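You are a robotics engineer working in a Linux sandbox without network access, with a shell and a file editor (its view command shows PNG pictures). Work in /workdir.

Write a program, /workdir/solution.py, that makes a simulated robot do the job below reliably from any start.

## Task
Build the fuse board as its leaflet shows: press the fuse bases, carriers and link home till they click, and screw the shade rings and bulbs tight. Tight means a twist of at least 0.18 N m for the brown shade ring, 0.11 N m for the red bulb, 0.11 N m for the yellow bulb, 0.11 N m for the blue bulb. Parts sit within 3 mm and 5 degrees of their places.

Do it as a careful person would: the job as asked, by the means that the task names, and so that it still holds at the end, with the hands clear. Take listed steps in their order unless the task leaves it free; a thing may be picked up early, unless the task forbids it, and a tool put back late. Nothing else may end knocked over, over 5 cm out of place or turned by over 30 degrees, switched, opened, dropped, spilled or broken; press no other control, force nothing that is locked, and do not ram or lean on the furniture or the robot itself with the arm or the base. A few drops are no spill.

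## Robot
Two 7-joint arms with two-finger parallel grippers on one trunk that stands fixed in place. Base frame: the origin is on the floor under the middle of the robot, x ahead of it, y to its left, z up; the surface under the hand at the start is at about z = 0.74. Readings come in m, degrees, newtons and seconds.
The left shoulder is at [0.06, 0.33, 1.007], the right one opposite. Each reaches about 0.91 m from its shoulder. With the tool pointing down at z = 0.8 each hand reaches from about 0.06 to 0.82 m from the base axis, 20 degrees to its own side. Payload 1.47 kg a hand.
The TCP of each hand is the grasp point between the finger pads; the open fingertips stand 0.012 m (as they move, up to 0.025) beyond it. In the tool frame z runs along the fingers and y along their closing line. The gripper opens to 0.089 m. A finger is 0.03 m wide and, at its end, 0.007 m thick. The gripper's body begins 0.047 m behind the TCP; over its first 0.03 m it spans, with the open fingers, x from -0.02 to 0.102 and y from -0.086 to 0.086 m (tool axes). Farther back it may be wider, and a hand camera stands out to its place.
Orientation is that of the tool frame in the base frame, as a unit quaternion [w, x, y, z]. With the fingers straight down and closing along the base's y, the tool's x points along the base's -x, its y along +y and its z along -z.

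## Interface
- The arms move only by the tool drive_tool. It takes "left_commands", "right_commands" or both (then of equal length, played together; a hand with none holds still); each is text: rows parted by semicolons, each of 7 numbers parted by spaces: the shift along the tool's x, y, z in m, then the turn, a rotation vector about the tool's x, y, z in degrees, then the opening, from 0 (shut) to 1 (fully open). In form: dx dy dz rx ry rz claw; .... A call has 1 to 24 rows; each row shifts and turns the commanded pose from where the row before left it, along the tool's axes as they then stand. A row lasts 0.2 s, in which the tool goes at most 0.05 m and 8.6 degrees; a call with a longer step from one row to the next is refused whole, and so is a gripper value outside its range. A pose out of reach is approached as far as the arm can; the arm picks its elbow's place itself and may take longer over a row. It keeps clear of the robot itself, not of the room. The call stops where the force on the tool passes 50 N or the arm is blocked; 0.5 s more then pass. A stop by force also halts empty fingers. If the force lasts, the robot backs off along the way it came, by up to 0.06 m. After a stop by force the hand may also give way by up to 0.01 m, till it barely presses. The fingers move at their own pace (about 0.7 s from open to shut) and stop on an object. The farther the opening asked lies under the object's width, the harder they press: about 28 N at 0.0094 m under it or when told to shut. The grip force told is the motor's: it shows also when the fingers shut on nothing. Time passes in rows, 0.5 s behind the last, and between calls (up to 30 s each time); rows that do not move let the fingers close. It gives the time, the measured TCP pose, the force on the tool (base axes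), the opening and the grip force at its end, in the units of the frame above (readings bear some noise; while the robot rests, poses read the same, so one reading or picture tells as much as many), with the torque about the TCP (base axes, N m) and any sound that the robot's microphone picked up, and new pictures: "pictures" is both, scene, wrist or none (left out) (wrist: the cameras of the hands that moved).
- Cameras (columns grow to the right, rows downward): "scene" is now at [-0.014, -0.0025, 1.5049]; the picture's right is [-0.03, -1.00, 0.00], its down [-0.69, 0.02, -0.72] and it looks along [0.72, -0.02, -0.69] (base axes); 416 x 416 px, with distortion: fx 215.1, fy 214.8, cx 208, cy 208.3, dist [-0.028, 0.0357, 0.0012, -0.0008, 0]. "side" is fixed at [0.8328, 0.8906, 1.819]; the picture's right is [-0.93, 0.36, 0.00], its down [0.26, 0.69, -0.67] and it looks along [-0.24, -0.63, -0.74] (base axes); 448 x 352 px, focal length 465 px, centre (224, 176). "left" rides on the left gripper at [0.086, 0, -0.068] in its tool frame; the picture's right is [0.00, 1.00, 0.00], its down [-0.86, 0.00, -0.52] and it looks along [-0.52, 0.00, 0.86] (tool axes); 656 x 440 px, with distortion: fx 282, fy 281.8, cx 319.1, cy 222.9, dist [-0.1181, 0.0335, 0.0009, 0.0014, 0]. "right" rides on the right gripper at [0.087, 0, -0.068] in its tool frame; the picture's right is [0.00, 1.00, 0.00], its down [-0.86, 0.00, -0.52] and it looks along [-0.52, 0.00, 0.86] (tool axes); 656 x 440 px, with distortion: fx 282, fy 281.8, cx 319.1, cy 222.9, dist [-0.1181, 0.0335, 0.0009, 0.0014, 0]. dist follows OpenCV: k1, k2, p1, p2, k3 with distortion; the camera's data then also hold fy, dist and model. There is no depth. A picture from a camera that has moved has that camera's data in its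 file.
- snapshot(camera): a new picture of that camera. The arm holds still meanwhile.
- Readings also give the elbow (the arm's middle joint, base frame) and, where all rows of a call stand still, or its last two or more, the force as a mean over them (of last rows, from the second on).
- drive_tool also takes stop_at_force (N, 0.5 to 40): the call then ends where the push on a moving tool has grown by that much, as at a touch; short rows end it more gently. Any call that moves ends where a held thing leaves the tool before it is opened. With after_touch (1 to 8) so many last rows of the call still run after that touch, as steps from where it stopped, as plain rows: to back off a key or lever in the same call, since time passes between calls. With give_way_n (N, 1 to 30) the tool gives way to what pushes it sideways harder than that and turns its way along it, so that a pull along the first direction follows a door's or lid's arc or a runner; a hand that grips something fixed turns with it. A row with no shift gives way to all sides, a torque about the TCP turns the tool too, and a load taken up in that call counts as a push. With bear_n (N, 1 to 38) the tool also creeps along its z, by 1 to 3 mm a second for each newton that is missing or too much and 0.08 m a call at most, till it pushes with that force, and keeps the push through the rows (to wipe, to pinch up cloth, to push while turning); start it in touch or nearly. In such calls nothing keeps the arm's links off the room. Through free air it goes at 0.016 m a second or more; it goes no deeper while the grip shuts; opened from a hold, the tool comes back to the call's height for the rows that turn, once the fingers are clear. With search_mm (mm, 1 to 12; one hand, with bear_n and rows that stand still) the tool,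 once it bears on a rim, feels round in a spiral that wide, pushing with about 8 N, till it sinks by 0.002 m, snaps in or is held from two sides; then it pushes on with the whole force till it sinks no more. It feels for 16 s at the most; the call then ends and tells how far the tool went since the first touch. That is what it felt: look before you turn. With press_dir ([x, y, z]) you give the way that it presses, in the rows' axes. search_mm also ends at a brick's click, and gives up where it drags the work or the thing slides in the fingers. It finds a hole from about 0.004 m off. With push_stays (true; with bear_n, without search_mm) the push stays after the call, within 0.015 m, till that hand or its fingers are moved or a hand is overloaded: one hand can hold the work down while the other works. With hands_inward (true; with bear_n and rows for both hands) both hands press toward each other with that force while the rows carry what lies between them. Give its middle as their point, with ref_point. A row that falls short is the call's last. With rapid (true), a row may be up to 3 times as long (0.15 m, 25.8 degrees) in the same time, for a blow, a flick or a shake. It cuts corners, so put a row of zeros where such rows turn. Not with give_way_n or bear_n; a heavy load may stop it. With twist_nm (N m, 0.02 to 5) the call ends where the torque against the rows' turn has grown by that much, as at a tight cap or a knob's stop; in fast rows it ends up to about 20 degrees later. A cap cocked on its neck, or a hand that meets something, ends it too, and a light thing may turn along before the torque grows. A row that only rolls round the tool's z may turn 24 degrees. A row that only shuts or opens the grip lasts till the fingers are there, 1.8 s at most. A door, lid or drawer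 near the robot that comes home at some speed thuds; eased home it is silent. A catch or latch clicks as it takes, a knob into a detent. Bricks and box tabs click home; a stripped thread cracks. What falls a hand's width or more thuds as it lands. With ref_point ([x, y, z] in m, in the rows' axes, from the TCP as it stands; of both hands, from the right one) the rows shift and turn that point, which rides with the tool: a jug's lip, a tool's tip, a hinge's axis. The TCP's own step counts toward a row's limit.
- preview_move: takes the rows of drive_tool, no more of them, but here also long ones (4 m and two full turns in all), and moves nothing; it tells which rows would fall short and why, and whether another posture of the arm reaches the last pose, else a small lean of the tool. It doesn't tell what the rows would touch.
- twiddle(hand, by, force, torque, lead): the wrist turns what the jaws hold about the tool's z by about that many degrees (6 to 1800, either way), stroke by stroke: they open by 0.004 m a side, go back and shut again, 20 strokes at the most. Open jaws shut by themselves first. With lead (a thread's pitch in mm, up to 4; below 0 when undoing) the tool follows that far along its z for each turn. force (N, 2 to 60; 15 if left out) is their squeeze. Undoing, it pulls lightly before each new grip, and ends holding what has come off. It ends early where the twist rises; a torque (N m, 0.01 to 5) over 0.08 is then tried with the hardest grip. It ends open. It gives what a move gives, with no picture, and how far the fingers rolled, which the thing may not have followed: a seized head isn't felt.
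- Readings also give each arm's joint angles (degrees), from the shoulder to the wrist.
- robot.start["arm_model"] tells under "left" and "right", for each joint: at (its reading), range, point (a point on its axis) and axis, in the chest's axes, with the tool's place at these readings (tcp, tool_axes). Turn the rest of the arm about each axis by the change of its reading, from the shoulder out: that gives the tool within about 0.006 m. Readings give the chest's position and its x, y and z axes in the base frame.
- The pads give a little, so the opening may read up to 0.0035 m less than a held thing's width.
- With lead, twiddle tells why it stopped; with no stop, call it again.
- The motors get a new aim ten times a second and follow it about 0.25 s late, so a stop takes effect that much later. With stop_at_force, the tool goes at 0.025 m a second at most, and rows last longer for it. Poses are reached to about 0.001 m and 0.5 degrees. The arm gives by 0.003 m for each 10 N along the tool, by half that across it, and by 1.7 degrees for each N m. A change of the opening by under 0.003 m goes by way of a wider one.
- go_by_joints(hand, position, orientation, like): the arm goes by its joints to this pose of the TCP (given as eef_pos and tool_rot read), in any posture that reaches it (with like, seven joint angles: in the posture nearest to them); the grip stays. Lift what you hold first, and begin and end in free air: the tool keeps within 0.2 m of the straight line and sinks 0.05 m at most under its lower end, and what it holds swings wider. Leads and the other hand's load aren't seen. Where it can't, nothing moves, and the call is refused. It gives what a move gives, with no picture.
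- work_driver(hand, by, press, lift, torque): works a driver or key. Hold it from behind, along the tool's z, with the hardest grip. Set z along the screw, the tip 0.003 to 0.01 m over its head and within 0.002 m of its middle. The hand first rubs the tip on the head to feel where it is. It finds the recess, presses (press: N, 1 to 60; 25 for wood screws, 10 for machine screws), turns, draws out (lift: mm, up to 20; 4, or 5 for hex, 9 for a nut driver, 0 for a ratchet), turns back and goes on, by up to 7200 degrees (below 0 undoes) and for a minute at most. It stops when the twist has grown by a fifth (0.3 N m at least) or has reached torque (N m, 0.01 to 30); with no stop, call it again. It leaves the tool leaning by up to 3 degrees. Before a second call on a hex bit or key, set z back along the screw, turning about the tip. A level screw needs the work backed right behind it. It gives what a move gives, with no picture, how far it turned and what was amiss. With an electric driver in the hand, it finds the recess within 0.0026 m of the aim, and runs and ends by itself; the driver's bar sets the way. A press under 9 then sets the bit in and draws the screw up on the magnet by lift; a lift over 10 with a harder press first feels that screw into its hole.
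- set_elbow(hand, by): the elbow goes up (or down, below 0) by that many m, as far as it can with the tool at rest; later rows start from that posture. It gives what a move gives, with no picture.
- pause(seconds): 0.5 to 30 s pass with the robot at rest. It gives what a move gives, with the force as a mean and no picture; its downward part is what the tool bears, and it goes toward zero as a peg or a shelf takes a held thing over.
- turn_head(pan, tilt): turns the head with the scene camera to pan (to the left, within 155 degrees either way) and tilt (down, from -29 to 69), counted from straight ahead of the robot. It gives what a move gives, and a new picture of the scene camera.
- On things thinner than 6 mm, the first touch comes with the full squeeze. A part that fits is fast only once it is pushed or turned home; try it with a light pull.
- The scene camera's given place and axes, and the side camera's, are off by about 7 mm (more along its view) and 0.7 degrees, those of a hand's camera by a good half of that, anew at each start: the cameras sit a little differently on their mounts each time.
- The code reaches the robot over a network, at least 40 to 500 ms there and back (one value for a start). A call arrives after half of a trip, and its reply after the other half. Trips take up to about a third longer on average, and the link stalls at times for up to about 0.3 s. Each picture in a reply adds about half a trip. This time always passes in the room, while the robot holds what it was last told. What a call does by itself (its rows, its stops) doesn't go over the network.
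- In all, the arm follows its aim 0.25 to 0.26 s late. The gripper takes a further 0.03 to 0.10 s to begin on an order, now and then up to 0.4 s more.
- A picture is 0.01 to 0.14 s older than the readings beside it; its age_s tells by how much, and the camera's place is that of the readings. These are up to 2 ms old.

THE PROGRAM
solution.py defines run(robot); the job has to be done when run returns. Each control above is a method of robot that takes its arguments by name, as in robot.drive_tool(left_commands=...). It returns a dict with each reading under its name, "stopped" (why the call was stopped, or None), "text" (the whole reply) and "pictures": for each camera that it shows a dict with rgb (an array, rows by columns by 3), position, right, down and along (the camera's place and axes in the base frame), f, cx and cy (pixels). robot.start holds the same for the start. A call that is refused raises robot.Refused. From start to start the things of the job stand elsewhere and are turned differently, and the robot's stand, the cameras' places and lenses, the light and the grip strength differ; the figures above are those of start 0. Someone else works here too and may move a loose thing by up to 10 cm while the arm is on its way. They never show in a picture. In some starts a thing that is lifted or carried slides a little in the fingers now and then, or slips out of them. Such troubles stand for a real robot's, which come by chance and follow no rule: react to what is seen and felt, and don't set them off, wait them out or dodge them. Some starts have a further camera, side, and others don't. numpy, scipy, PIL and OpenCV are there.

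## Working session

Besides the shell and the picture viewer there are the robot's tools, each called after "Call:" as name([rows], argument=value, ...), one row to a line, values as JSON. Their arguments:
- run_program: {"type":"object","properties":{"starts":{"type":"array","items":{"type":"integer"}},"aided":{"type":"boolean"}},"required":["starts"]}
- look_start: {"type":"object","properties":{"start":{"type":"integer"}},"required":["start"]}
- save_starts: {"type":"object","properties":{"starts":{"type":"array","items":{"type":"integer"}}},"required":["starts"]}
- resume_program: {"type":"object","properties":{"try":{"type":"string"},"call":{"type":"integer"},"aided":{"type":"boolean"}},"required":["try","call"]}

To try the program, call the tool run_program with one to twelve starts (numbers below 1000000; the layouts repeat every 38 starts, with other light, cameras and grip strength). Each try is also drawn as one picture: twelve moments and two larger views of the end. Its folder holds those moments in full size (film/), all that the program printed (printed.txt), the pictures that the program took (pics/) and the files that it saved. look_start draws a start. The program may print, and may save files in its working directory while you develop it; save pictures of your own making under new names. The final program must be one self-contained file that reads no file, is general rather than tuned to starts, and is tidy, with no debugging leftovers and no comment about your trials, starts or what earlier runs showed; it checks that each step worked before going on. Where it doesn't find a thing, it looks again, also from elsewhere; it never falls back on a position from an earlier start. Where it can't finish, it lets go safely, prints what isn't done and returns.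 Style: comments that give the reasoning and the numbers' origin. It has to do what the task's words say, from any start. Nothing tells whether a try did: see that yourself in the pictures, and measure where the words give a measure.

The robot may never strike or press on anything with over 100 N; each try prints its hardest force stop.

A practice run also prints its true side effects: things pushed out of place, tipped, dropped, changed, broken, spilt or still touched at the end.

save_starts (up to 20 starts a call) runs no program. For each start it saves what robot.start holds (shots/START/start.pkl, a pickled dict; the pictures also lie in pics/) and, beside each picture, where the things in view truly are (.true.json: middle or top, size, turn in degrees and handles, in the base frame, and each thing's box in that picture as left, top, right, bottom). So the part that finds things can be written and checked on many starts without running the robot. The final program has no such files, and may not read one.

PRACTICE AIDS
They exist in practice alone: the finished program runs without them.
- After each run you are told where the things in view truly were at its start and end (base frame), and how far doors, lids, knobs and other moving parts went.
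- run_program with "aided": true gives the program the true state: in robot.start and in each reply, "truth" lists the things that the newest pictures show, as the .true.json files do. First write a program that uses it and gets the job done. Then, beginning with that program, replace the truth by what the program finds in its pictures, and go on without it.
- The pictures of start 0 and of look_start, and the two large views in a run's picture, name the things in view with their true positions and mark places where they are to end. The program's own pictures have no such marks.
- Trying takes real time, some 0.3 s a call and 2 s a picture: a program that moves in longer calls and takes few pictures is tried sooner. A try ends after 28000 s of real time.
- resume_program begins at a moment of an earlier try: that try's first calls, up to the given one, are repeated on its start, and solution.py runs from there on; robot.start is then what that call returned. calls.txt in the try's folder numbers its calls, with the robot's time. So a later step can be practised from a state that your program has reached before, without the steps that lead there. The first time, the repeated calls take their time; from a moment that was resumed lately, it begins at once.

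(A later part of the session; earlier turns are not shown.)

```bash
cd /workdir; ls; wc -l src/*.py; cat mk.sh; cat src/m0_base.py src/m1_models.py
```

```text
data
dev
mk.sh
pics
runs
shots
solution.py
src
start0
tmp
  118 src/m0_base.py
  168 src/m1_models.py
  101 src/m2_arm.py
   54 src/m3_terrain.py
  223 src/m4_view.py
  193 src/m5_find.py
  173 src/m6_motion.py
  158 src/m7_plan.py
  326 src/m8_job.py
   80 src/x_debug.py
   54 src/x_survey.py
   10 src/x_track.py
 1658 total
#!/bin/bash
# usage: mk.sh main-part   -> tmp/lib.py (modules) and solution.py (modules + main part)
cd /workdir; cat src/m*.py > tmp/lib.py; cat tmp/lib.py $@ > solution.py
"""Builds the fuse board in the leaflet's order: bases, link and carriers, domes, rings, bulbs.

The hand cameras are calibrated on the board's print, and the parts are found by matching their
shapes to several pictures. Each part is picked with a grip that also suits its place; where there
is none, it is first set down elsewhere, turned or within the other arm's reach.

Lengths are in mm, angles in degrees, poses are 4x4 matrices in the robot's base frame.
"""
import itertools

import cv2
import numpy as np
from scipy import ndimage
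from scipy.spatial.transform import Rotation

cv2.setNumThreads(1)
X, Y, Z = np.eye(3)
inv = np.linalg.inv


class Trouble(Exception):
    """A step did not go as planned; the job looks again and makes a new plan."""


# ---------------------------------------------------------------- geometry

def length(v):
    return np.sqrt(np.sum(np.square(v), axis=-1))


def unit(v):
    return v / np.maximum(length(v), 1e-9)[..., None]


def dot(a, b):
    return np.sum(a * b, axis=-1)


def shift(offset):
    pose = np.broadcast_to(np.eye(4), np.shape(offset)[:-1] + (4, 4)).copy()
    pose[..., :3, 3] = offset
    return pose


def turn(axis, degrees=1.0):
    """Rotation by axis * degrees (both may be arrays) about the origin."""
    vector = np.radians(degrees)[..., None] * np.asarray(axis, float)
    pose = shift(np.zeros(vector.shape))
    pose[..., :3, :3] = Rotation.from_rotvec(vector.reshape(-1, 3)).as_matrix().reshape(vector.shape + (3,))
    return pose


def turn_about(point, axis, degrees=1.0):
    return shift(point) @ turn(axis, degrees) @ shift(-np.asarray(point))


def turn_of(pose):
    """The rotation vector of a pose, in degrees."""
    return np.degrees(Rotation.from_matrix(pose[..., :3, :3]).as_rotvec())


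def quaternion(pose):
    return np.roll(Rotation.from_matrix(pose[:3, :3]).as_quat(), 1).tolist()


def origin(pose):
    return pose[..., :3, 3]


def moved(pose, points):
    return points @ np.swapaxes(pose[..., :3, :3], -1, -2) + pose[..., None, :3, 3]


def lean(pose):
    """How far a pose's z axis is from pointing up."""
    return np.degrees(np.arccos(np.clip(pose[..., 2, 2], -1, 1)))


def grid(*axes):
    return np.stack(np.meshgrid(*axes, indexing='ij'), -1).reshape(-1, len(axes)).astype(float)


def spread_out(points, count):
    """A choice of points, each as far as can be from those before it."""
    chosen, gaps = [], length(points)
    for _ in range(count):
        chosen.append(points[np.argmax(gaps)])
        gaps = np.minimum(gaps if chosen[1:] else np.inf, length(points - chosen[-1]))
    return np.array(chosen)


def upright(directions):
    """The least turns that bring the directions to point up."""
    axes = unit(np.cross(directions + 1e-6 * X, Z))
    return turn(axes, np.degrees(np.arccos(np.clip(unit(directions)[..., 2], -1, 1))))


def corners(box):
    return grid(box[0:2], box[2:4], box[4:6])


def segment(a, b, count):
    """Points along a straight edge, clear of its ends, each with the edge's direction."""
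    a, b = np.asarray(a, float), np.asarray(b, float)
    points = a + np.linspace(0.12, 0.88, count)[:, None] * (b - a)
    return np.hstack([points, np.tile(unit(b - a), (count, 1))])


def circle(radius, z, count, centre=(0, 0)):
    a = np.arange(count) * 2 * np.pi / count
    c, s = np.cos(a), np.sin(a)
    return np.c_[centre[0] + radius * c, centre[1] + radius * s, 0 * a + z, -s, c, 0 * a]


def rectangle(centre, half_x, half_y, spacing):
    ring = np.array(centre) + np.array([(-1, -1, 0), (1, -1, 0), (1, 1, 0), (-1, 1, 0)]) * (half_x, half_y, 0)
    return np.vstack([segment(a, b, int(length(b - a) / spacing) + 2) for a, b in zip(ring, np.roll(ring, -1, 0))])


# ---------------------------------------------------------------- the kit and the bench, as measured

UNSURE, LIGHT, DARK, GREY, RED, YELLOW, BLUE, BARE = range(8)  # what a pixel shows; brass counts as yellow
VOXELS = (100, 100, 90)  # 1 mm cells about a shape's middle


class Shape:
    """A solid made of boxes (x0, x1, y0, y1, z0, z1), or turned from a profile of (radius, z) points.
    Paint is a list of (box, colour); marks are edges that are only printed or sunk into the surface."""

    def __init__(self, colour, boxes=(), profile=(), creases=(), paint=(), marks=(), roundings=(0,)):
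        self.colour, self.boxes, self.profile = colour, np.array(boxes, float), np.array(profile, float)
        self.round = len(profile) > 0
        cells = grid(*[np.arange(n) - n / 2 + 0.5 for n in VOXELS])
        within = lambda box: np.all((cells > box[0::2]) & (cells < box[1::2]), 1)
        edges = [np.hstack([mark, np.tile(np.r_[Z, Z, 0], (len(mark), 1))]) for mark in marks]
        if self.round:
            section = np.zeros((900, 720), np.uint8)
            cv2.fillPoly(section, [np.round(10 * (self.profile + (0, 45))).astype(np.int32)], 1)
            solid = section[(10 * (cells[:, 2] + 45)).astype(int), (10 * length(cells[:, :2])).astype(int)] > 0
            self.hull = np.vstack([circle(r, z, 24)[:, :3] for r, z in profile])
            edges += [np.hstack([circle(*profile[i], 28), np.zeros((28, 7))]) for i in creases]
        else:
            solid = np.any([within(box) for box in self.boxes], 0)
            self.hull = np.vstack([corners(box) for box in self.boxes])
            for (box, radius), axis, sides in itertools.product(zip(self.boxes, roundings), range(3), grid((0, 1), (0, 1))):
                box, across = box.reshape(3, 2) + (radius, -radius), [(axis + 1) % 3, (axis + 2) % 3]
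                ends = box.T.copy()
                ends[:, across] = box[across, sides.astype(int)]
                if np.ptp(box[axis]) > 4:  # each edge point carries the normals of its two faces, and its rounding
                    points = segment(*ends, int(np.ptp(box[axis]) / 7) + 2)
                    normals = np.eye(3)[across] * (2 * sides[:, None] - 1)
                    edges.append(np.hstack([points, np.tile(np.r_[normals.ravel(), radius], (len(points), 1))]))
        colours = solid * np.uint8(colour)
        for box, tint in paint:
            colours[solid & within(np.array(box))] = tint
        self.cells = colours.reshape(VOXELS)
        self.edges = np.vstack(edges) if edges else np.zeros((0, 13))
        skin = solid & ~np.all([np.roll(self.cells, s, a) for a in range(3) for s in (-1, 1)], 0).ravel()
        self.skin, self.skin_colours = cells[skin], colours[skin]
        self.sparse = np.vstack([self.hull, self.skin[::len(self.skin) // 90]])
        self.radius = length(self.hull).max()
        probes = np.random.default_rng(0).uniform(self.hull.min(0) - 7, self.hull.max(0) + 7, (4000, 3))
        near = lambda gap: self.contains(probes[:, None] + gap * unit(grid(*[(-1, 0, 1)] * 3)))
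        self.core = spread_out(probes[near(0.9).all(1)], 70)  # points inside it, and points 3 to 6 mm outside
        self.shell = spread_out(probes[near(6).any(1) & ~near(3).any(1)], 70)

    def contains(self, points):
        index = np.clip(points + np.array(VOXELS) / 2, 0, np.array(VOXELS) - 1).astype(int)
        return self.cells[index[..., 0], index[..., 1], index[..., 2]] > 0

    def outline(self, eye):
        """The edge points (with directions) that can be seen from a point in the shape's frame."""
        edges, sight = self.edges, unit(eye - self.edges[:, :3])
        if self.round:  # add the points where the line of sight grazes the curved wall
            a, b = self.profile, np.roll(self.profile, -1, 0)
            r, z = np.vstack([0.75 * a + 0.25 * b, 0.25 * a + 0.75 * b]).T
            dr, dz = np.tile(unit(b - a), (2, 1)).T
            cosine = (dz * r - dr * (z - eye[2])) / (dz * length(eye[:2]) + 1e-9)
            edges = edges[:, :6]
            for side in (-1, 1):
                angle = np.arctan2(eye[1], eye[0]) + side * np.arccos(np.clip(cosine, -1, 1))
                c, s = np.cos(angle), np.sin(angle)
                edges = np.vstack([edges, np.c_[r * c, r * s, z, dr * c, dr * s, dz][(abs(cosine) < 1) & (dz > 0)]])
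        else:
            first, second = dot(sight, edges[:, 6:9])[:, None], dot(sight, edges[:, 9:12])[:, None]
            grazed = unit(np.where(first * second < 0, abs(second) * edges[:, 6:9] + abs(first) * edges[:, 9:12], edges[:, 6:9] + edges[:, 9:12]))
            edges = np.hstack([edges[:, :3] + edges[:, 12:] * grazed, edges[:, 3:6]])[np.maximum(first, second)[:, 0] > 0.05]
        rays = edges[:, None, :3] + unit(eye - edges[:, :3])[:, None] * np.arange(1.5, 70, 1.5)[:, None]
        return edges[self.contains(rays).sum(1) < (3 if self.round else 1)]


class Kind:
    """What a part is and how it is fitted. `homes` are its places in the board's frame. It meets the rim
    of its place `entry` mm above home, and the thread, if it has one, `thread` mm above. `faces` are
    the boxes that the pads may close on, each with its axis; `stances` the turns in which it can be set down."""

    def __init__(self, name, stage, shape, homes, entry, faces, stances, thread=0.0, twist=0.0):
        self.name, self.stage, self.shape, self.homes = name, stage, shape, homes
        self.entry, self.stances, self.thread, self.twist = entry, turn(stances), thread, twist
        self.grips = np.concatenate([grips_on(shape, axis, np.array(box)) for axis, box in faces])
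        self.symmetry = turn(Z, np.arange(0, 360, 15 if shape.round else 180))
        ups = np.vstack([circle(np.sin(a), np.cos(a), int(24 * np.sin(a)) + 1)[:, :3] for a in np.radians(np.arange(0, 181, 15))])
        if shape.round:  # the ways it may lie, 15 degrees apart; long parts do not stand on end
            self.rests = inv(upright(ups[ups[:, 2] > -0.3]))
        else:
            ups = ups[(abs(ups[:, 1]) < 0.55) & (ups[:, 0] > -0.01) & (ups[:, 2] > (-0.7 if stage else -0.1))]
            self.rests = (turn(Z, np.arange(0, 360, 15))[:, None] @ upright(ups)).reshape(-1, 4, 4)


def centred(width, depth, z0, z1, y=0.0):
    return -width / 2, width / 2, y - depth / 2, y + depth / 2, z0, z1


# The board's frame has its origin in the middle of the board's top, x away from the robot.
COLUMNS = {RED: 105.2, YELLOW: 18.1, BLUE: -69.1}
FUSE_ROW, TAB_ROW, LAMP_ROW, NEUTRAL = -45.15, 11.85, 55.0, -128.0
TABLE_TOP, MAT_TOP = -42.0, -30.0
GLOBE = np.array([0, 0, 14.6])  # the middle of a bulb's glass
STAGES = 'bases', 'link and carriers', 'domes', 'rings', 'bulbs'


def base_kind(name, column, width, depth, height):
    top, pitch = height / 2, 0.3 * depth
    marks = [rectangle((0, y, top), 3, 6.5, 5) for y in (-pitch, pitch)]
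    shape = Shape(LIGHT, [centred(width, depth, -top, top)], marks=marks)
    faces = [(axis, shape.boxes[0]) for axis in (X, Y, Z, -Z)]
    return Kind(name, 0, shape, [shift((FUSE_ROW, column, top)) @ turn(Z, 90)], 8.5, faces, [0 * X, 90 * X, 90 * Y])


def carrier_kind(name, column, floor, width, depth, plate, label):
    """Two blades 12 long, a plate, and a handle 18 high; `floor` is the top of what it plugs into."""
    top, handle = (30 + plate) / 2, (14, 0.65 * depth)
    boxes = [centred(width, depth, 12 - top, top - 18), centred(*handle, top - 18, top)]
    blades = [centred(2, 12, -top, 12 - top, y) for y in np.array([-0.3, 0.3]) * (depth + 4)]
    paint = [(blade, YELLOW) for blade in blades] + [(centred(7.6, 20, top - 1, top), label)]
    shape = Shape(DARK if label == DARK else LIGHT, boxes + blades, paint=paint,
                  roundings=(1, 2, 0.2, 0.2),
                  marks=[rectangle((0, 0, top + 0.2), 3.8, 10, 3)] * (label != DARK))
    faces = [(axis, box) for box in shape.boxes[:2] for axis in (X, Y)] + [(axis, shape.boxes[0]) for axis in (Z, -Z)]
    # It rests on the plate's edge and either the blades or the handle.
    tilts = np.degrees([np.arctan2(12, width / 2 - 1), np.arctan2(18, (handle[0] - width) / 2)])
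    return Kind(name, 1, shape, [shift((FUSE_ROW, column, floor + top - 12)) @ turn(Z, 90)], 12, faces, np.outer(tilts, Y))


def bulb_kind(name, colour):
    globe = [(22 * np.cos(a), GLOBE[2] + 22 * np.sin(a)) for a in np.radians(np.arange(-30, 91, 15))]
    profile = [(0, -36.5), (9, -36.5), (13, -32), (13, -16), (13.8, -12), (16.7, -4), (18.8, 1)] + globe[1:]
    shape = Shape(colour, profile=profile, paint=[(centred(40, 40, -40, -16), GREY)])
    home = shift((LAMP_ROW, COLUMNS[colour], 57))
    return Kind(name, 4, shape, [home], 21, [(Y, centred(16, 44, 6.6, 22.6))], [0 * Y, 77 * Y], thread=9.6, twist=0.11)


def kit():
    holders = lambda z: [shift((LAMP_ROW, y, z)) for y in COLUMNS.values()]
    dome = Shape(LIGHT, creases=(0, 1, 5, 6), profile=[(25.3, -12), (28.3, -12), (28.5, -6), (28.5, 0), (27.9, 6),
                                                       (25.2, 12), (19.3, 12), (19.3, 9), (25, 4)])
    ring = Shape(DARK, creases=(0, 1, 4, 5), profile=[(19.2, -6.2), (24.5, -6), (25, -5), (25, 5), (24.4, 5.7), (19.2, 6.2)])
    return [base_kind('large fuse base', COLUMNS[RED], 40, 86, 30),
            base_kind('medium fuse base', COLUMNS[YELLOW], 33, 70, 26),
            base_kind('small fuse base', COLUMNS[BLUE], 27, 56, 22),
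            carrier_kind('neutral link', NEUTRAL, 18, 22, 52, 6, DARK),
            carrier_kind('large fuse carrier', COLUMNS[RED], 30, 38, 82, 8, RED),
            carrier_kind('medium fuse carrier', COLUMNS[YELLOW], 26, 31, 66, 8, YELLOW),
            carrier_kind('small fuse carrier', COLUMNS[BLUE], 22, 25, 52, 8, BLUE),
            Kind('lamp dome', 2, dome, holders(12), 41, [(Y, centred(6, 57.2, -8, 3))], [0 * Y]),
            Kind('shade ring', 3, ring, holders(30), 17, [(Y, centred(6, 50, -5, 5))], [0 * Y], thread=6.6, twist=0.18),
            bulb_kind('red bulb', RED), bulb_kind('yellow bulb', YELLOW), bulb_kind('blue bulb', BLUE)]


# What stands fixed round the board, in its frame, each box with the surface that a camera sees on it.
UNKNOWN, TABLE, MAT, BOARD, WOOD = range(5)
BENCH = [((-385, 190, -520, 700, -60, TABLE_TOP), TABLE), ((-140, 190, -400, 400, -42, MAT_TOP), MAT),
         ((-100, 100, -155, 155, -30, 0), BOARD),
         ((-113, -101, -62, 62, -30, -20), WOOD), ((101, 113, -62, 62, -30, -20), WOOD),  # the board's stops
         ((-50, 50, 156, 168, -30, -20), WOOD), ((-50, 50, -168, -156, -30, -20), WOOD),
         ((180, 190, -400, 400, -30, -5), WOOD), ((108, 152, -385, -185, -30, -12), WOOD),  # rail, bulb rack
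         ((47, 63, 337, 363, -30, -16), WOOD), ((47, 63, 269, 295, -30, -16), WOOD),  # rests for the carriers
         ((47, 63, 202, 228, -30, -16), WOOD), ((135, 151, 269, 295, -30, -16), WOOD),
         ((-73, -17, -140, -116, 0, 18), UNKNOWN),  # the neutral block
         ((-156, 282, 409, 700, -42, 14), UNKNOWN), ((-140, 270, 445, 690, -42, 45), UNKNOWN)]  # bin, cloths in it
SHELF_END, SHELF_FACE = -15.0, -540.0  # a tall shelf fills the corner short of this x and y
MAT_COLOUR = -0.38, -0.02, -0.42  # log of red/green, blue/green and green, less the table's
RACK_HOLES = (130, -209), (130, -285), (130, -361)
HOLDER_STEPS = (24.0, 6.6), (18.5, 41.0)  # radius and height of a lamp holder's flange and tube
LEAFLET_FOOT, LEAFLET_SLOPE = 192.0, 1.7  # the leaflets lean back from behind the rail
```

```bash
cd /workdir; cat src/m2_arm.py src/m3_terrain.py src/m4_view.py
```

```text
# ---------------------------------------------------------------- arm and hand

FULL_GAP = 88.9
PAD_LENGTH, PAD_HALF_WIDTH = 38.0, 15.0
CAMERA = shift((86.5, 0, -67.5)) @ turn(Y, -31.1) @ turn(Z, 90)  # nominal mount, from the task's figures


def tip(gap):
    """How far the fingertips stand beyond the TCP: they swing on 55 mm links as the hand shuts."""
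    return np.sqrt(55.0 ** 2 - (gap / 2 - 9.0) ** 2) - 30.04


# Points on the outside of a finger, from its tip's inner edge: the pad, 7 thick, the rib behind it, the links.
FINGER = np.vstack([grid(np.linspace(-15, 15, 5), (0, 7), [0]), grid((-15, 15), (0, 7), (-7, -15, -26, -38)),
                    grid((-8, 8), [13.5], (-11, -20, -30)), grid((-14, 14), (0, 17), [-42]),
                    grid((-8, 8), [26], [-51]), grid((-8, 8), [34], [-60])])
# The rest of the hand in the tool frame: its body, the box on its back, the camera and the flange.
PALM = np.vstack([grid((-20, 0, 18, 36), np.linspace(-52, 52, 7), [-47]), grid((-28, 37), np.linspace(-50, 50, 5), [-85]),
                  grid((-20, 25), (-56, 56), (-70, -100)), grid([-58], (-16, 16), (-80, -100, -120)),
                  *[grid([x], (-14, 14), [z]) for x, z in ((73, -77), (86, -70), (99, -65), (113, -87), (55, -103))],
                  *[circle(radius, z, 8)[:, :3] for radius, z in ((48, -150), (55, -200), (55, -290))]])


def finger_points(gap):
    """Both fingers with their knuckles in the tool frame, for one gap or an array of them."""
    gap = np.asarray(gap, float)[..., None, None]
    knuckle = grid((-8, 8), [55], [-35]) + 0.37 * gap * (Y - Z)
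    side = np.concatenate([FINGER + gap / 2 * Y + tip(gap) * Z, knuckle], -2)
    return np.concatenate([side, side * (1, -1, 1)], -2)


SWIVEL = 28.0  # keeps the elbow's housing off the shelf, which may stand 120 mm beside the shoulder
# Balls that cover an arm's housings with all joints at zero: link, ahead, outward, up (from the shoulder), radius.
HOUSINGS = [(2, 26, 10, 150, 65), (2, 52, 0, 293, 65), (2, 52, 62, 293, 58), (3, -25, 0, 420, 58),
            (4, -25, 45, 550, 55), (4, -25, 45, 635, 55), (5, -101, 0, 635, 55)]


class Chain:
    """An arm's kinematics. The seventh freedom is fixed by swinging the elbow inward by SWIVEL."""

    def __init__(self, model, chest):
        self.range = np.array(model['range'], float)
        self.axes, self.points = unit(np.array(model['axis'], float)), 1000 * (np.array(model['point']) + chest)
        self.tool = shift(1000 * (np.array(model['tcp']) + chest))
        self.tool[:3, :3] = Rotation.from_matrix(np.transpose(model['tool_axes'])).as_matrix()
        links = self.links(-np.array(model['at']))  # from here on everything refers to all joints at zero
        self.axes = np.array([link[:3, :3] @ axis for link, axis in zip(links, self.axes)])
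        self.points = np.array([moved(link, point[None])[0] for link, point in zip(links, self.points)])
        self.tool = links[6] @ self.tool
        self.shoulder, elbow, wrist = self.points[[0, 3, 4]]
        self.upper, self.fore = elbow - self.shoulder, wrist - elbow
        self.wrist_out, _, self.wrist_down = abs(origin(self.tool) - wrist)
        self.outward = np.sign(self.shoulder[1])

    def links(self, joints):
        poses = [np.eye(4)]
        for i in range(7):
            poses.append(poses[-1] @ turn_about(self.points[i], self.axes[i], joints[..., i]))
        return poses[1:]

    def forward(self, joints):
        """The tool's pose and the middles of the housings."""
        links = self.links(joints)
        middles = [moved(links[i], self.shoulder + [(x, y * self.outward, z)]) for i, x, y, z, _ in HOUSINGS]
        return links[6] @ self.tool, np.concatenate(middles, -2)

    def solve(self, tools):
        """Joint angles for an array of tool poses, and a strain that is inf where they are out of reach."""
        def roll_axis(link, direction):  # a link's roll axis misses the elbow, so it is askew to the link
            return unit(link[2] * direction - link[0] * np.cross(side, direction))

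        z, swivel = tools[:, :3, 2], np.radians(-self.outward * SWIVEL)
        flange = origin(tools) - self.wrist_down * z
        upper, fore = length(self.upper), length(self.fore)
        wrist = flange - self.wrist_out * unit((flange - self.shoulder) * (1, 1, 0))
        for _ in range(14):  # the wrist sits off the tool's axis, on the side that the forearm decides
            span = length(wrist - self.shoulder)
            out = (wrist - self.shoulder) / span[:, None]
            side = unit(np.cross(Z, out))
            side = np.cos(swivel) * side - np.sin(swivel) * np.cross(out, side)
            bend = np.arccos(np.clip((upper ** 2 + span ** 2 - fore ** 2) / (2 * upper * span), -1, 1))[:, None]
            elbow = self.shoulder + upper * (np.cos(bend) * out + np.sin(bend) * np.cross(out, side))
            hinge = np.cross(roll_axis(self.fore, wrist - elbow), z)
            spread = length(hinge)
            hinge = unit(hinge) * np.where(dot(hinge, side) < 0, -1, 1)[:, None]
            miss = flange - self.wrist_out * np.cross(z, hinge) - wrist
            wrist = wrist + 0.8 * miss
        raised = roll_axis(self.upper, elbow - self.shoulder)
        joints, rotation = np.zeros((len(tools), 7)), np.eye(3)
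        for i, (start, end) in enumerate(((Y, np.cross(Z, raised)), (Z, raised), (Y, side), (self.fore, wrist - elbow),
                                          (Y, hinge), (self.tool[:3, 2], z), (self.tool[:3, 0], tools[:, :3, 0]))):
            axis, start = rotation @ self.axes[i], rotation @ start
            joints[:, i] = np.degrees(np.arctan2(dot(np.cross(start, end), axis), dot(start, end)))
            rotation = rotation @ turn(self.axes[i], joints[:, i])[:, :3, :3]
        # The model is good to 6 mm, and a stretched arm or a straight wrist follows lines badly.
        spare = upper + fore - span
        room = np.minimum(joints - self.range[:, 0], self.range[:, 1] - joints).min(1)
        fine = (length(miss) < 1) & (spare > 9) & (span > 230) & (spread > 0.3) & (room > 8) & (abs(joints[:, 4]) < 95)
        strain = np.maximum(1 - spare / 35, 0) + np.maximum(1 - spread / 0.5, 0) + np.maximum(1 - room / 30, 0)
        return joints, np.where(fine, strain, np.inf)

class Terrain:
    """The height of everything on the bench, on a 1 mm grid in the board's frame. Whatever lies
    below that height counts as solid, which suits a hand that always comes from above."""
    LOW, SIZE = np.array([-560, -640]), (1000, 1400)

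    def __init__(self, board, parts=()):
        self.to_board = inv(board)
        ahead = np.arange(self.SIZE[0])[:, None] + self.LOW[0] - LEAFLET_FOOT
        heights = np.full(self.SIZE, TABLE_TOP, np.float32) + np.float32(LEAFLET_SLOPE * np.maximum(ahead, 0))
        self.surfaces = np.full(self.SIZE, UNKNOWN, np.uint8)
        for box, surface in BENCH:
            (x0, y0), (x1, y1) = np.maximum(np.reshape(box[:4], (2, 2)).T - self.LOW, 0).astype(int)
            heights[x0:x1, y0:y1] = np.maximum(heights[x0:x1, y0:y1], box[5])
            self.surfaces[x0:x1, y0:y1] = surface
        discs = [((LAMP_ROW, y), *step) for y in COLUMNS.values() for step in HOLDER_STEPS]
        for centre, radius, top in discs + [(hole, 15, MAT_TOP + 3) for hole in RACK_HOLES]:
            for plan, value in ((heights, top), (self.surfaces, UNKNOWN)):
                cv2.circle(plan, np.round(centre - self.LOW)[::-1].astype(int), round(radius), value, -1)
        for part in parts:
            index, z = self.cells(moved(part.pose, part.kind.shape.skin))
            np.maximum.at(heights, index, z + 0.5)
        discs = {gap: cv2.getStructuringElement(cv2.MORPH_ELLIPSE, (2 * gap + 1,) * 2) for gap in (2, 7)}
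        self.heights = {0: heights, **{gap: cv2.dilate(heights, disc) for gap, disc in discs.items()}}

    def cells(self, points):
        points = moved(self.to_board, points)
        index = np.clip(points[..., :2] - self.LOW, 0, np.array(self.SIZE) - 1).astype(int)
        return (index[..., 0], index[..., 1]), points[..., 2]

    def above(self, points, gap):
        """Each point's height over all that stands within `gap` (0, 2 or 7 mm) of it sideways."""
        index, z = self.cells(points)
        return np.minimum(z - self.heights[gap][index], self.off_shelf(points) - gap)

    def off_shelf(self, points):
        return (moved(self.to_board, points)[..., :2] - (SHELF_END, SHELF_FACE)).max(-1)

    def arm_room(self, housings):
        """Room left for the arm's housings, which are high up, so that only shelf and leaflets matter."""
        radii = np.array(HOUSINGS)[:, 4]
        return np.minimum(self.off_shelf(housings) - radii, self.above(housings, 7) - 2 * radii).min(-1)

    def finger_room(self, tools, opening, gap=2):
        """Room left (mm, below 0 where it is too tight) for fingers that work close to things."""
        return self.above(moved(tools, finger_points(opening)), gap).min(-1) - 1.2

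    def palm_room(self, tools):
        return self.above(moved(tools, PALM), 7).min(-1) - 6

    def travel_room(self, tools, points):
        """The same for points that ride on the tool while the arm travels."""
        return self.above(moved(tools, points), 7).min(-1) - 10


# ---------------------------------------------------------------- pictures

def sample(image, pixels, mode=cv2.INTER_LINEAR):
    """The image's values at an array of pixel places of any shape."""
    flat = pixels.reshape(-1, 2).astype(np.float32)
    table = np.resize(flat, (len(flat) // 1000 + 1, 1000, 2))
    values = cv2.remap(image, table, None, mode, borderMode=cv2.BORDER_REPLICATE)
    return values.reshape((-1,) + image.shape[2:])[:len(flat)].reshape(pixels.shape[:-1] + image.shape[2:])


def hull_of(pixels):
    return cv2.convexHull(np.round(np.clip(pixels, -3000, 3000)).astype(np.int32))


class View:
    """A picture with its camera. A hand camera's place is the tool's reading times the arm's mount."""

    def __init__(self, picture, arm=None):
        self.rgb, self.arm = picture['rgb'], arm
        self.focal = np.array([picture['f'], picture.get('fy', picture['f'])])
        self.centre = np.array([picture['cx'], picture['cy']])
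        self.distortion = np.array(picture.get('dist', np.zeros(5)), float)
        self.hidden = np.zeros(self.rgb.shape[:2], np.uint8)
        if arm is None:
            self.fixed = shift(1000 * np.array(picture['position']))
            self.fixed[:3, :3] = np.column_stack([picture['right'], picture['down'], picture['along']])
        else:
            self.tool, self.gap = arm.pose, arm.gap
            self.hide_hand()

    @property
    def camera(self):
        return self.fixed if self.arm is None else self.tool @ self.arm.mount

    def hide_hand(self):
        """Masks the hand. What lies between the pads is hidden only by the links and the body above them."""
        inner, end = self.gap / 2, tip(self.gap)
        boxes = [(-16, 16, inner - 8, inner + 22, end - 58, end - 38), (-10, 10, inner, inner + 50, end - 80, end - 48),
                 (-20, 37, 0, 55, -60, -46),
                 (-16, 16, inner - 0.3, inner + 8, end - 39, end + 0.5), (-10, 10, inner, inner + 14, end - 45, end - 10)]
        self.hidden[:3] = self.hidden[-3:] = self.hidden[:, :3] = self.hidden[:, -3:] = 1
        for (index, box), side in itertools.product(enumerate(boxes), (1, -1)):
            points = grid(*[np.linspace(box[i], box[i + 1], 4) for i in (0, 2, 4)]) * (1, side, 1)
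            mask = np.zeros_like(self.hidden)
            cv2.fillConvexPoly(mask, hull_of(self.project(moved(self.tool, points))), 2 if index > 2 else 1)
            self.hidden |= mask
        self.hidden = cv2.dilate(self.hidden & 1, np.ones((5, 5), np.uint8)) | cv2.dilate(self.hidden & 2, np.ones((5, 5), np.uint8))

    def project(self, points):
        camera = self.camera
        local = (points - origin(camera)) @ camera[:3, :3]
        flat = local[..., :2] / np.maximum(local[..., 2:], 1)
        k1, k2, p1, p2, _ = self.distortion
        r2 = np.minimum(dot(flat, flat), 4)[..., None]
        skew = (flat @ (p2, p1))[..., None]
        return (flat * (1 + k1 * r2 + k2 * r2 ** 2 + 2 * skew) + r2 * (p2, p1)) * self.focal + self.centre

    def sees(self, points):
        hidden = sample(self.hidden, self.project(points), cv2.INTER_NEAREST)
        between = self.arm is not None and abs((points - origin(self.tool)) @ self.tool[:3, 1]) < self.gap / 2 + 0.7
        return (hidden == 0) | (hidden == 2) & between

    def backdrop(self, bench):
        """For each pixel, the surface of the bare bench that it would show, and that surface's height."""
        rows, columns = self.hidden.shape
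        lens = np.array([[self.focal[0], 0, self.centre[0]], [0, self.focal[1], self.centre[1]], [0, 0, 1]])
        pixels = grid(np.arange(0.5, rows, 2), np.arange(0.5, columns, 2))[:, None, ::-1]
        flat = cv2.undistortPointsIter(pixels, lens, self.distortion, None, None, (cv2.TERM_CRITERIA_COUNT, 12, 0))
        camera = bench.to_board @ self.camera
        rays = np.c_[flat[:, 0], np.ones(len(flat))] @ camera[:3, :3].T
        slopes = np.float32(rays[:, 1::-1] / np.maximum(-rays[:, 2:], 0.01)).reshape(rows // 2, columns // 2, 2)
        surface, height = np.zeros(slopes.shape[:2], np.uint8), np.zeros(slopes.shape[:2], np.int8)
        for z in range(int(TABLE_TOP), 48, 3):  # from the bottom up, so that the highest hit stays
            cells = slopes * np.float32(camera[2, 3] - z) + np.float32(camera[1::-1, 3] - bench.LOW[::-1] - 0.5)
            hit = cv2.remap(bench.heights[0], cells, None, cv2.INTER_NEAREST, borderValue=TABLE_TOP) >= z - 1
            surface[hit], height[hit] = cv2.remap(bench.surfaces, cells, None, cv2.INTER_NEAREST)[hit], z
        surface[cv2.morphologyEx(surface, cv2.MORPH_GRADIENT, np.ones((3, 3), np.uint8)) > 0] = UNKNOWN
        return (cv2.resize(plan, (columns, rows), interpolation=cv2.INTER_NEAREST) for plan in (surface, height))

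    def classify(self, bench):
        """Sorts the pixels by colour. Ratios of the channels do not change with shading, and taking them
        against the table's removes the camera's cast; the limits lie midway between the measured classes."""
        surface, self.floor = self.backdrop(bench)
        surface[self.hidden > 0] = UNKNOWN
        red, green, blue = np.moveaxis(np.log(cv2.GaussianBlur(self.rgb, (0, 0), 0.8) + np.float32(8)), -1, 0)
        colour = np.dstack([red - green, blue - green, green])
        as_table = (colour - (surface == MAT)[..., None] * np.float32(MAT_COLOUR))[::4, ::4]
        known = np.isin(surface, (TABLE, MAT))[::4, ::4]
        if known.sum() > 300:
            self.arm.table_colour = np.median(as_table[known], 0)
        local = np.zeros_like(as_table) + self.arm.table_colour
        for limit in (0.8, 0.3):  # the light is uneven, so follow the bare surface over some 30 pixels
            weight = np.float32(known & np.all(abs(as_table - local) < (0.06, 0.05, limit), 2))[..., None]
            local += cv2.GaussianBlur(weight * (as_table - local), (0, 0), 7) / (cv2.GaussianBlur(weight, (0, 0), 7)[..., None] + 0.02)
        warm, cold, bright = np.moveaxis(colour - cv2.resize(local, surface.shape[::-1]), -1, 0)
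        white = cold - warm
        rules = [(self.hidden > 0, UNSURE), (warm > 0.6, RED), ((cold < -0.45) & (warm < 0.25), YELLOW), (cold > 0.3, BLUE),
                 (warm < -0.25, BARE), ((warm > 0.25) & (cold < -0.15), BARE), (bright < -0.95, DARK),
                 ((white < -0.1) & np.isin(surface, (BOARD, WOOD)), BARE), (bright < -0.55, GREY), (white < -0.13, UNSURE),
                 ((surface == MAT) | (white > 0.05), LIGHT), ((surface == TABLE) & (bright > 0.18), LIGHT),
                 ((surface == TABLE) & (white < 0.03) & (bright > -0.2), BARE)]
        self.labels = np.select(*zip(*rules), UNSURE).astype(np.uint8)
        self.plain = (surface != UNKNOWN) & ((surface != BOARD) | (self.floor == 0))  # where nothing but a part has a part's colour

    def render(self, shape, pose):
        """A picture of the shape's colours, 0 where it is not."""
        points = moved(pose, shape.skin)
        depth = length(points - origin(self.camera))
        size = int(1.5 * self.focal[0] / depth.min()) + 1
        order = np.argsort(-depth)
        pixels = self.project(points[order])[:, None] + grid(range(size), range(size)) + 1 - size / 2
        x, y = np.clip(pixels, 0, np.array(self.hidden.shape[::-1]) - 1).astype(int).T
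        picture = np.zeros_like(self.hidden)
        picture[y.T, x.T] = shape.skin_colours[order, None]
        return picture

    def match(self, edges, radius, lines=False):
        """Looks across each edge point, `radius` pixels either way, for the strongest step in colour (or
        bright line). Returns how its pixel moves with the point, how far off it lies, and its strength."""
        points, pixels = edges[:, :3], self.project(edges[:, :3])
        slopes = (self.project(points[:, None] + 0.1 * np.eye(3)) - pixels[:, None]) / 0.1
        along = unit(np.sum(edges[:, 3:6, None] * slopes, 1))
        across = along[:, ::-1] * (-1, 1)
        steps = np.arange(-radius - 2, radius + 2.1, 0.5)
        places = pixels[:, None] + steps[:, None] * across[:, None]
        strips = places + np.array([-1, 0, 1])[:, None, None, None] * along[:, None]
        profile = sample(self.rgb, strips).mean(0)
        profile = (profile[:, :-2] + 2 * profile[:, 1:-1] + profile[:, 2:]) / 4
        if lines:
            grey = profile[..., 1:].mean(2)
            strength = np.maximum(grey[:, 3:-3] - np.maximum(grey[:, :-6], grey[:, 6:]), 0)
        else:
            strength = length(profile[:, 4:-2] - profile[:, 2:-4])
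        steps = steps[4:-4]
        peaks = (strength[:, 1:-1] >= strength[:, :-2]) & (strength[:, 1:-1] > strength[:, 2:])
        best = np.argmax(peaks * strength[:, 1:-1] * np.exp(-(steps[1:-1] / radius) ** 2), 1)
        rows = np.arange(len(edges))
        a, b, c = (strength[rows, best + i] for i in range(3))
        offset = steps[best + 1] + 0.25 * np.clip((a - c) / np.minimum(a - 2 * b + c, -1e-6), -2, 2)
        return np.sum(slopes * across[:, None], 2), offset, b * peaks[rows, best]


def solve_robustly(rows, offsets, scale, prior, back):
    """Least squares that discounts outliers beyond `scale` pixels. `prior` holds the inverse spreads
    of the unknowns, and `back` the step that would lead to their expected values."""
    step = np.zeros(rows.shape[1])
    for softness in (4, 2, 1, 1):
        weights = 1 / (1 + ((offsets - rows @ step) / (scale * softness)) ** 2)
        normal = (rows.T * weights) @ rows + np.diag(prior ** 2)
        step = np.linalg.solve(normal, (rows.T * weights) @ offsets + prior ** 2 * back)
    return step, offsets - rows @ step


def spot_board(view, centre, reach, cell):
    """Slides a colour sketch of the board over the picture, redrawn as if seen from above at the
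    board's height. Returns how well it matches (up to 1) and the board's pose."""
    def spread(half_x, half_y):
        xs, ys = np.arange(-half_x, half_x + 1, cell), np.arange(-half_y, half_y + 1, cell)
        return grid(xs, ys, [0]).reshape(len(xs), len(ys), 3)

    ground, patch = spread(135 + reach, 200 + reach) + centre, spread(135, 200)
    rgb = np.log(sample(view.rgb, view.project(ground)) + np.float32(8))
    tint = (rgb[..., [0, 2]] - rgb[..., [1]]) * view.sees(ground)[..., None]
    best = -1, None
    for yaw in np.arange(-24, 25, 2):
        x, y, _ = np.moveaxis(moved(turn(Z, -yaw), patch), -1, 0)
        sketch = np.where(((abs(x) < 100) & (abs(y) < 155))[..., None], (0.55, -0.5), (-0.45, -0.15))
        for column, tab in zip(COLUMNS.values(), ((1.3, 0), (0.15, -1.4), (-0.6, 0.6))):
            sketch[(abs(x - TAB_ROW) < 6) & (abs(y - column) < 14)] = tab
            sketch[np.hypot(x - LAMP_ROW, y - column) < 24] = 0.2, -0.1
        scores = cv2.matchTemplate(tint.astype(np.float32), sketch.astype(np.float32), cv2.TM_CCOEFF_NORMED)
        at = np.unravel_index(scores.argmax(), scores.shape)
        if scores[at] > best[0]:
            best = scores[at], shift(ground[at] - patch[0, 0]) @ turn(Z, yaw)
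    return best


PRINTED_LINES = np.vstack([rectangle((FUSE_ROW, y, 0), *half, 8) for y, half in
                           zip(COLUMNS.values(), ((42.7, 19.75), (34.65, 16.26), (27.67, 13.14)))])
BOARD_EDGES = np.vstack([rectangle((0, 0, 0), 100, 155, 10)] +
                        [rectangle((TAB_ROW, y, 0), 6.2, 14.2, 5) for y in COLUMNS.values()])


def fit_board(views, board, radii, terrain, arms=()):
    """Fits the board's pose, and the camera mounts of the given arms, to the board's print and rim.
    Returns the pose and the share of the edge points that then lie within 0.7 pixels."""
    for radius in radii:
        rows, offsets, tried = [], [], 0
        for view, (edges, lines) in itertools.product(views, ((PRINTED_LINES, True), (BOARD_EDGES, False))):
            edges = carried(board, edges)
            edges = edges[view.sees(edges[:, :3]) & in_sight(view, edges[:, :3], terrain)]
            if len(edges) < 5:
                continue
            slopes, offset, strength = view.match(edges, radius, lines)
            row = np.zeros((len(edges), 4 + 6 * len(arms)))
            row[:, :3], row[:, 3] = slopes, np.radians(np.cross(edges[:, :3] - origin(board), slopes)[:, 2])
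            if view.arm in arms:
                at, camera = 4 + 6 * arms.index(view.arm), view.camera
                row[:, at:at + 3] = -slopes @ camera[:3, :3]
                row[:, at + 3:at + 6] = -np.radians(np.cross(edges[:, :3] - origin(camera), slopes) @ camera[:3, :3])
            rows.append(row[strength > 5])
            offsets.append(offset[strength > 5])
            tried += len(edges)
        if tried < 40:
            return board, 0.0
        prior = np.array([0.1, 0.1, 0.5 if arms else 1e3, 1] + [0.5, 0.5, 0.5, 2, 2, 2] * len(arms))
        step, rest = solve_robustly(np.vstack(rows), np.concatenate(offsets), max(radius / 6, 0.35), prior, 0)
        board = shift(step[:3]) @ board @ turn(Z, step[3])
        for arm, change in zip(arms, step[4:].reshape(-1, 6)):
            arm.mount = arm.mount @ shift(change[:3]) @ turn(change[3:])
    return board, np.sum(abs(rest) < 0.7) / tried


def carried(pose, edges):
    return np.hstack([moved(pose, edges[:, :3]), edges[:, 3:6] @ pose[:3, :3].T])


def in_sight(view, points, terrain):
    """Which points have nothing of the terrain between them and the camera."""
    rays = points[:, None] + unit(origin(view.camera) - points)[:, None] * np.arange(4, 130, 4)[:, None]
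    return terrain.above(rays, 0).min(1) > -1
```

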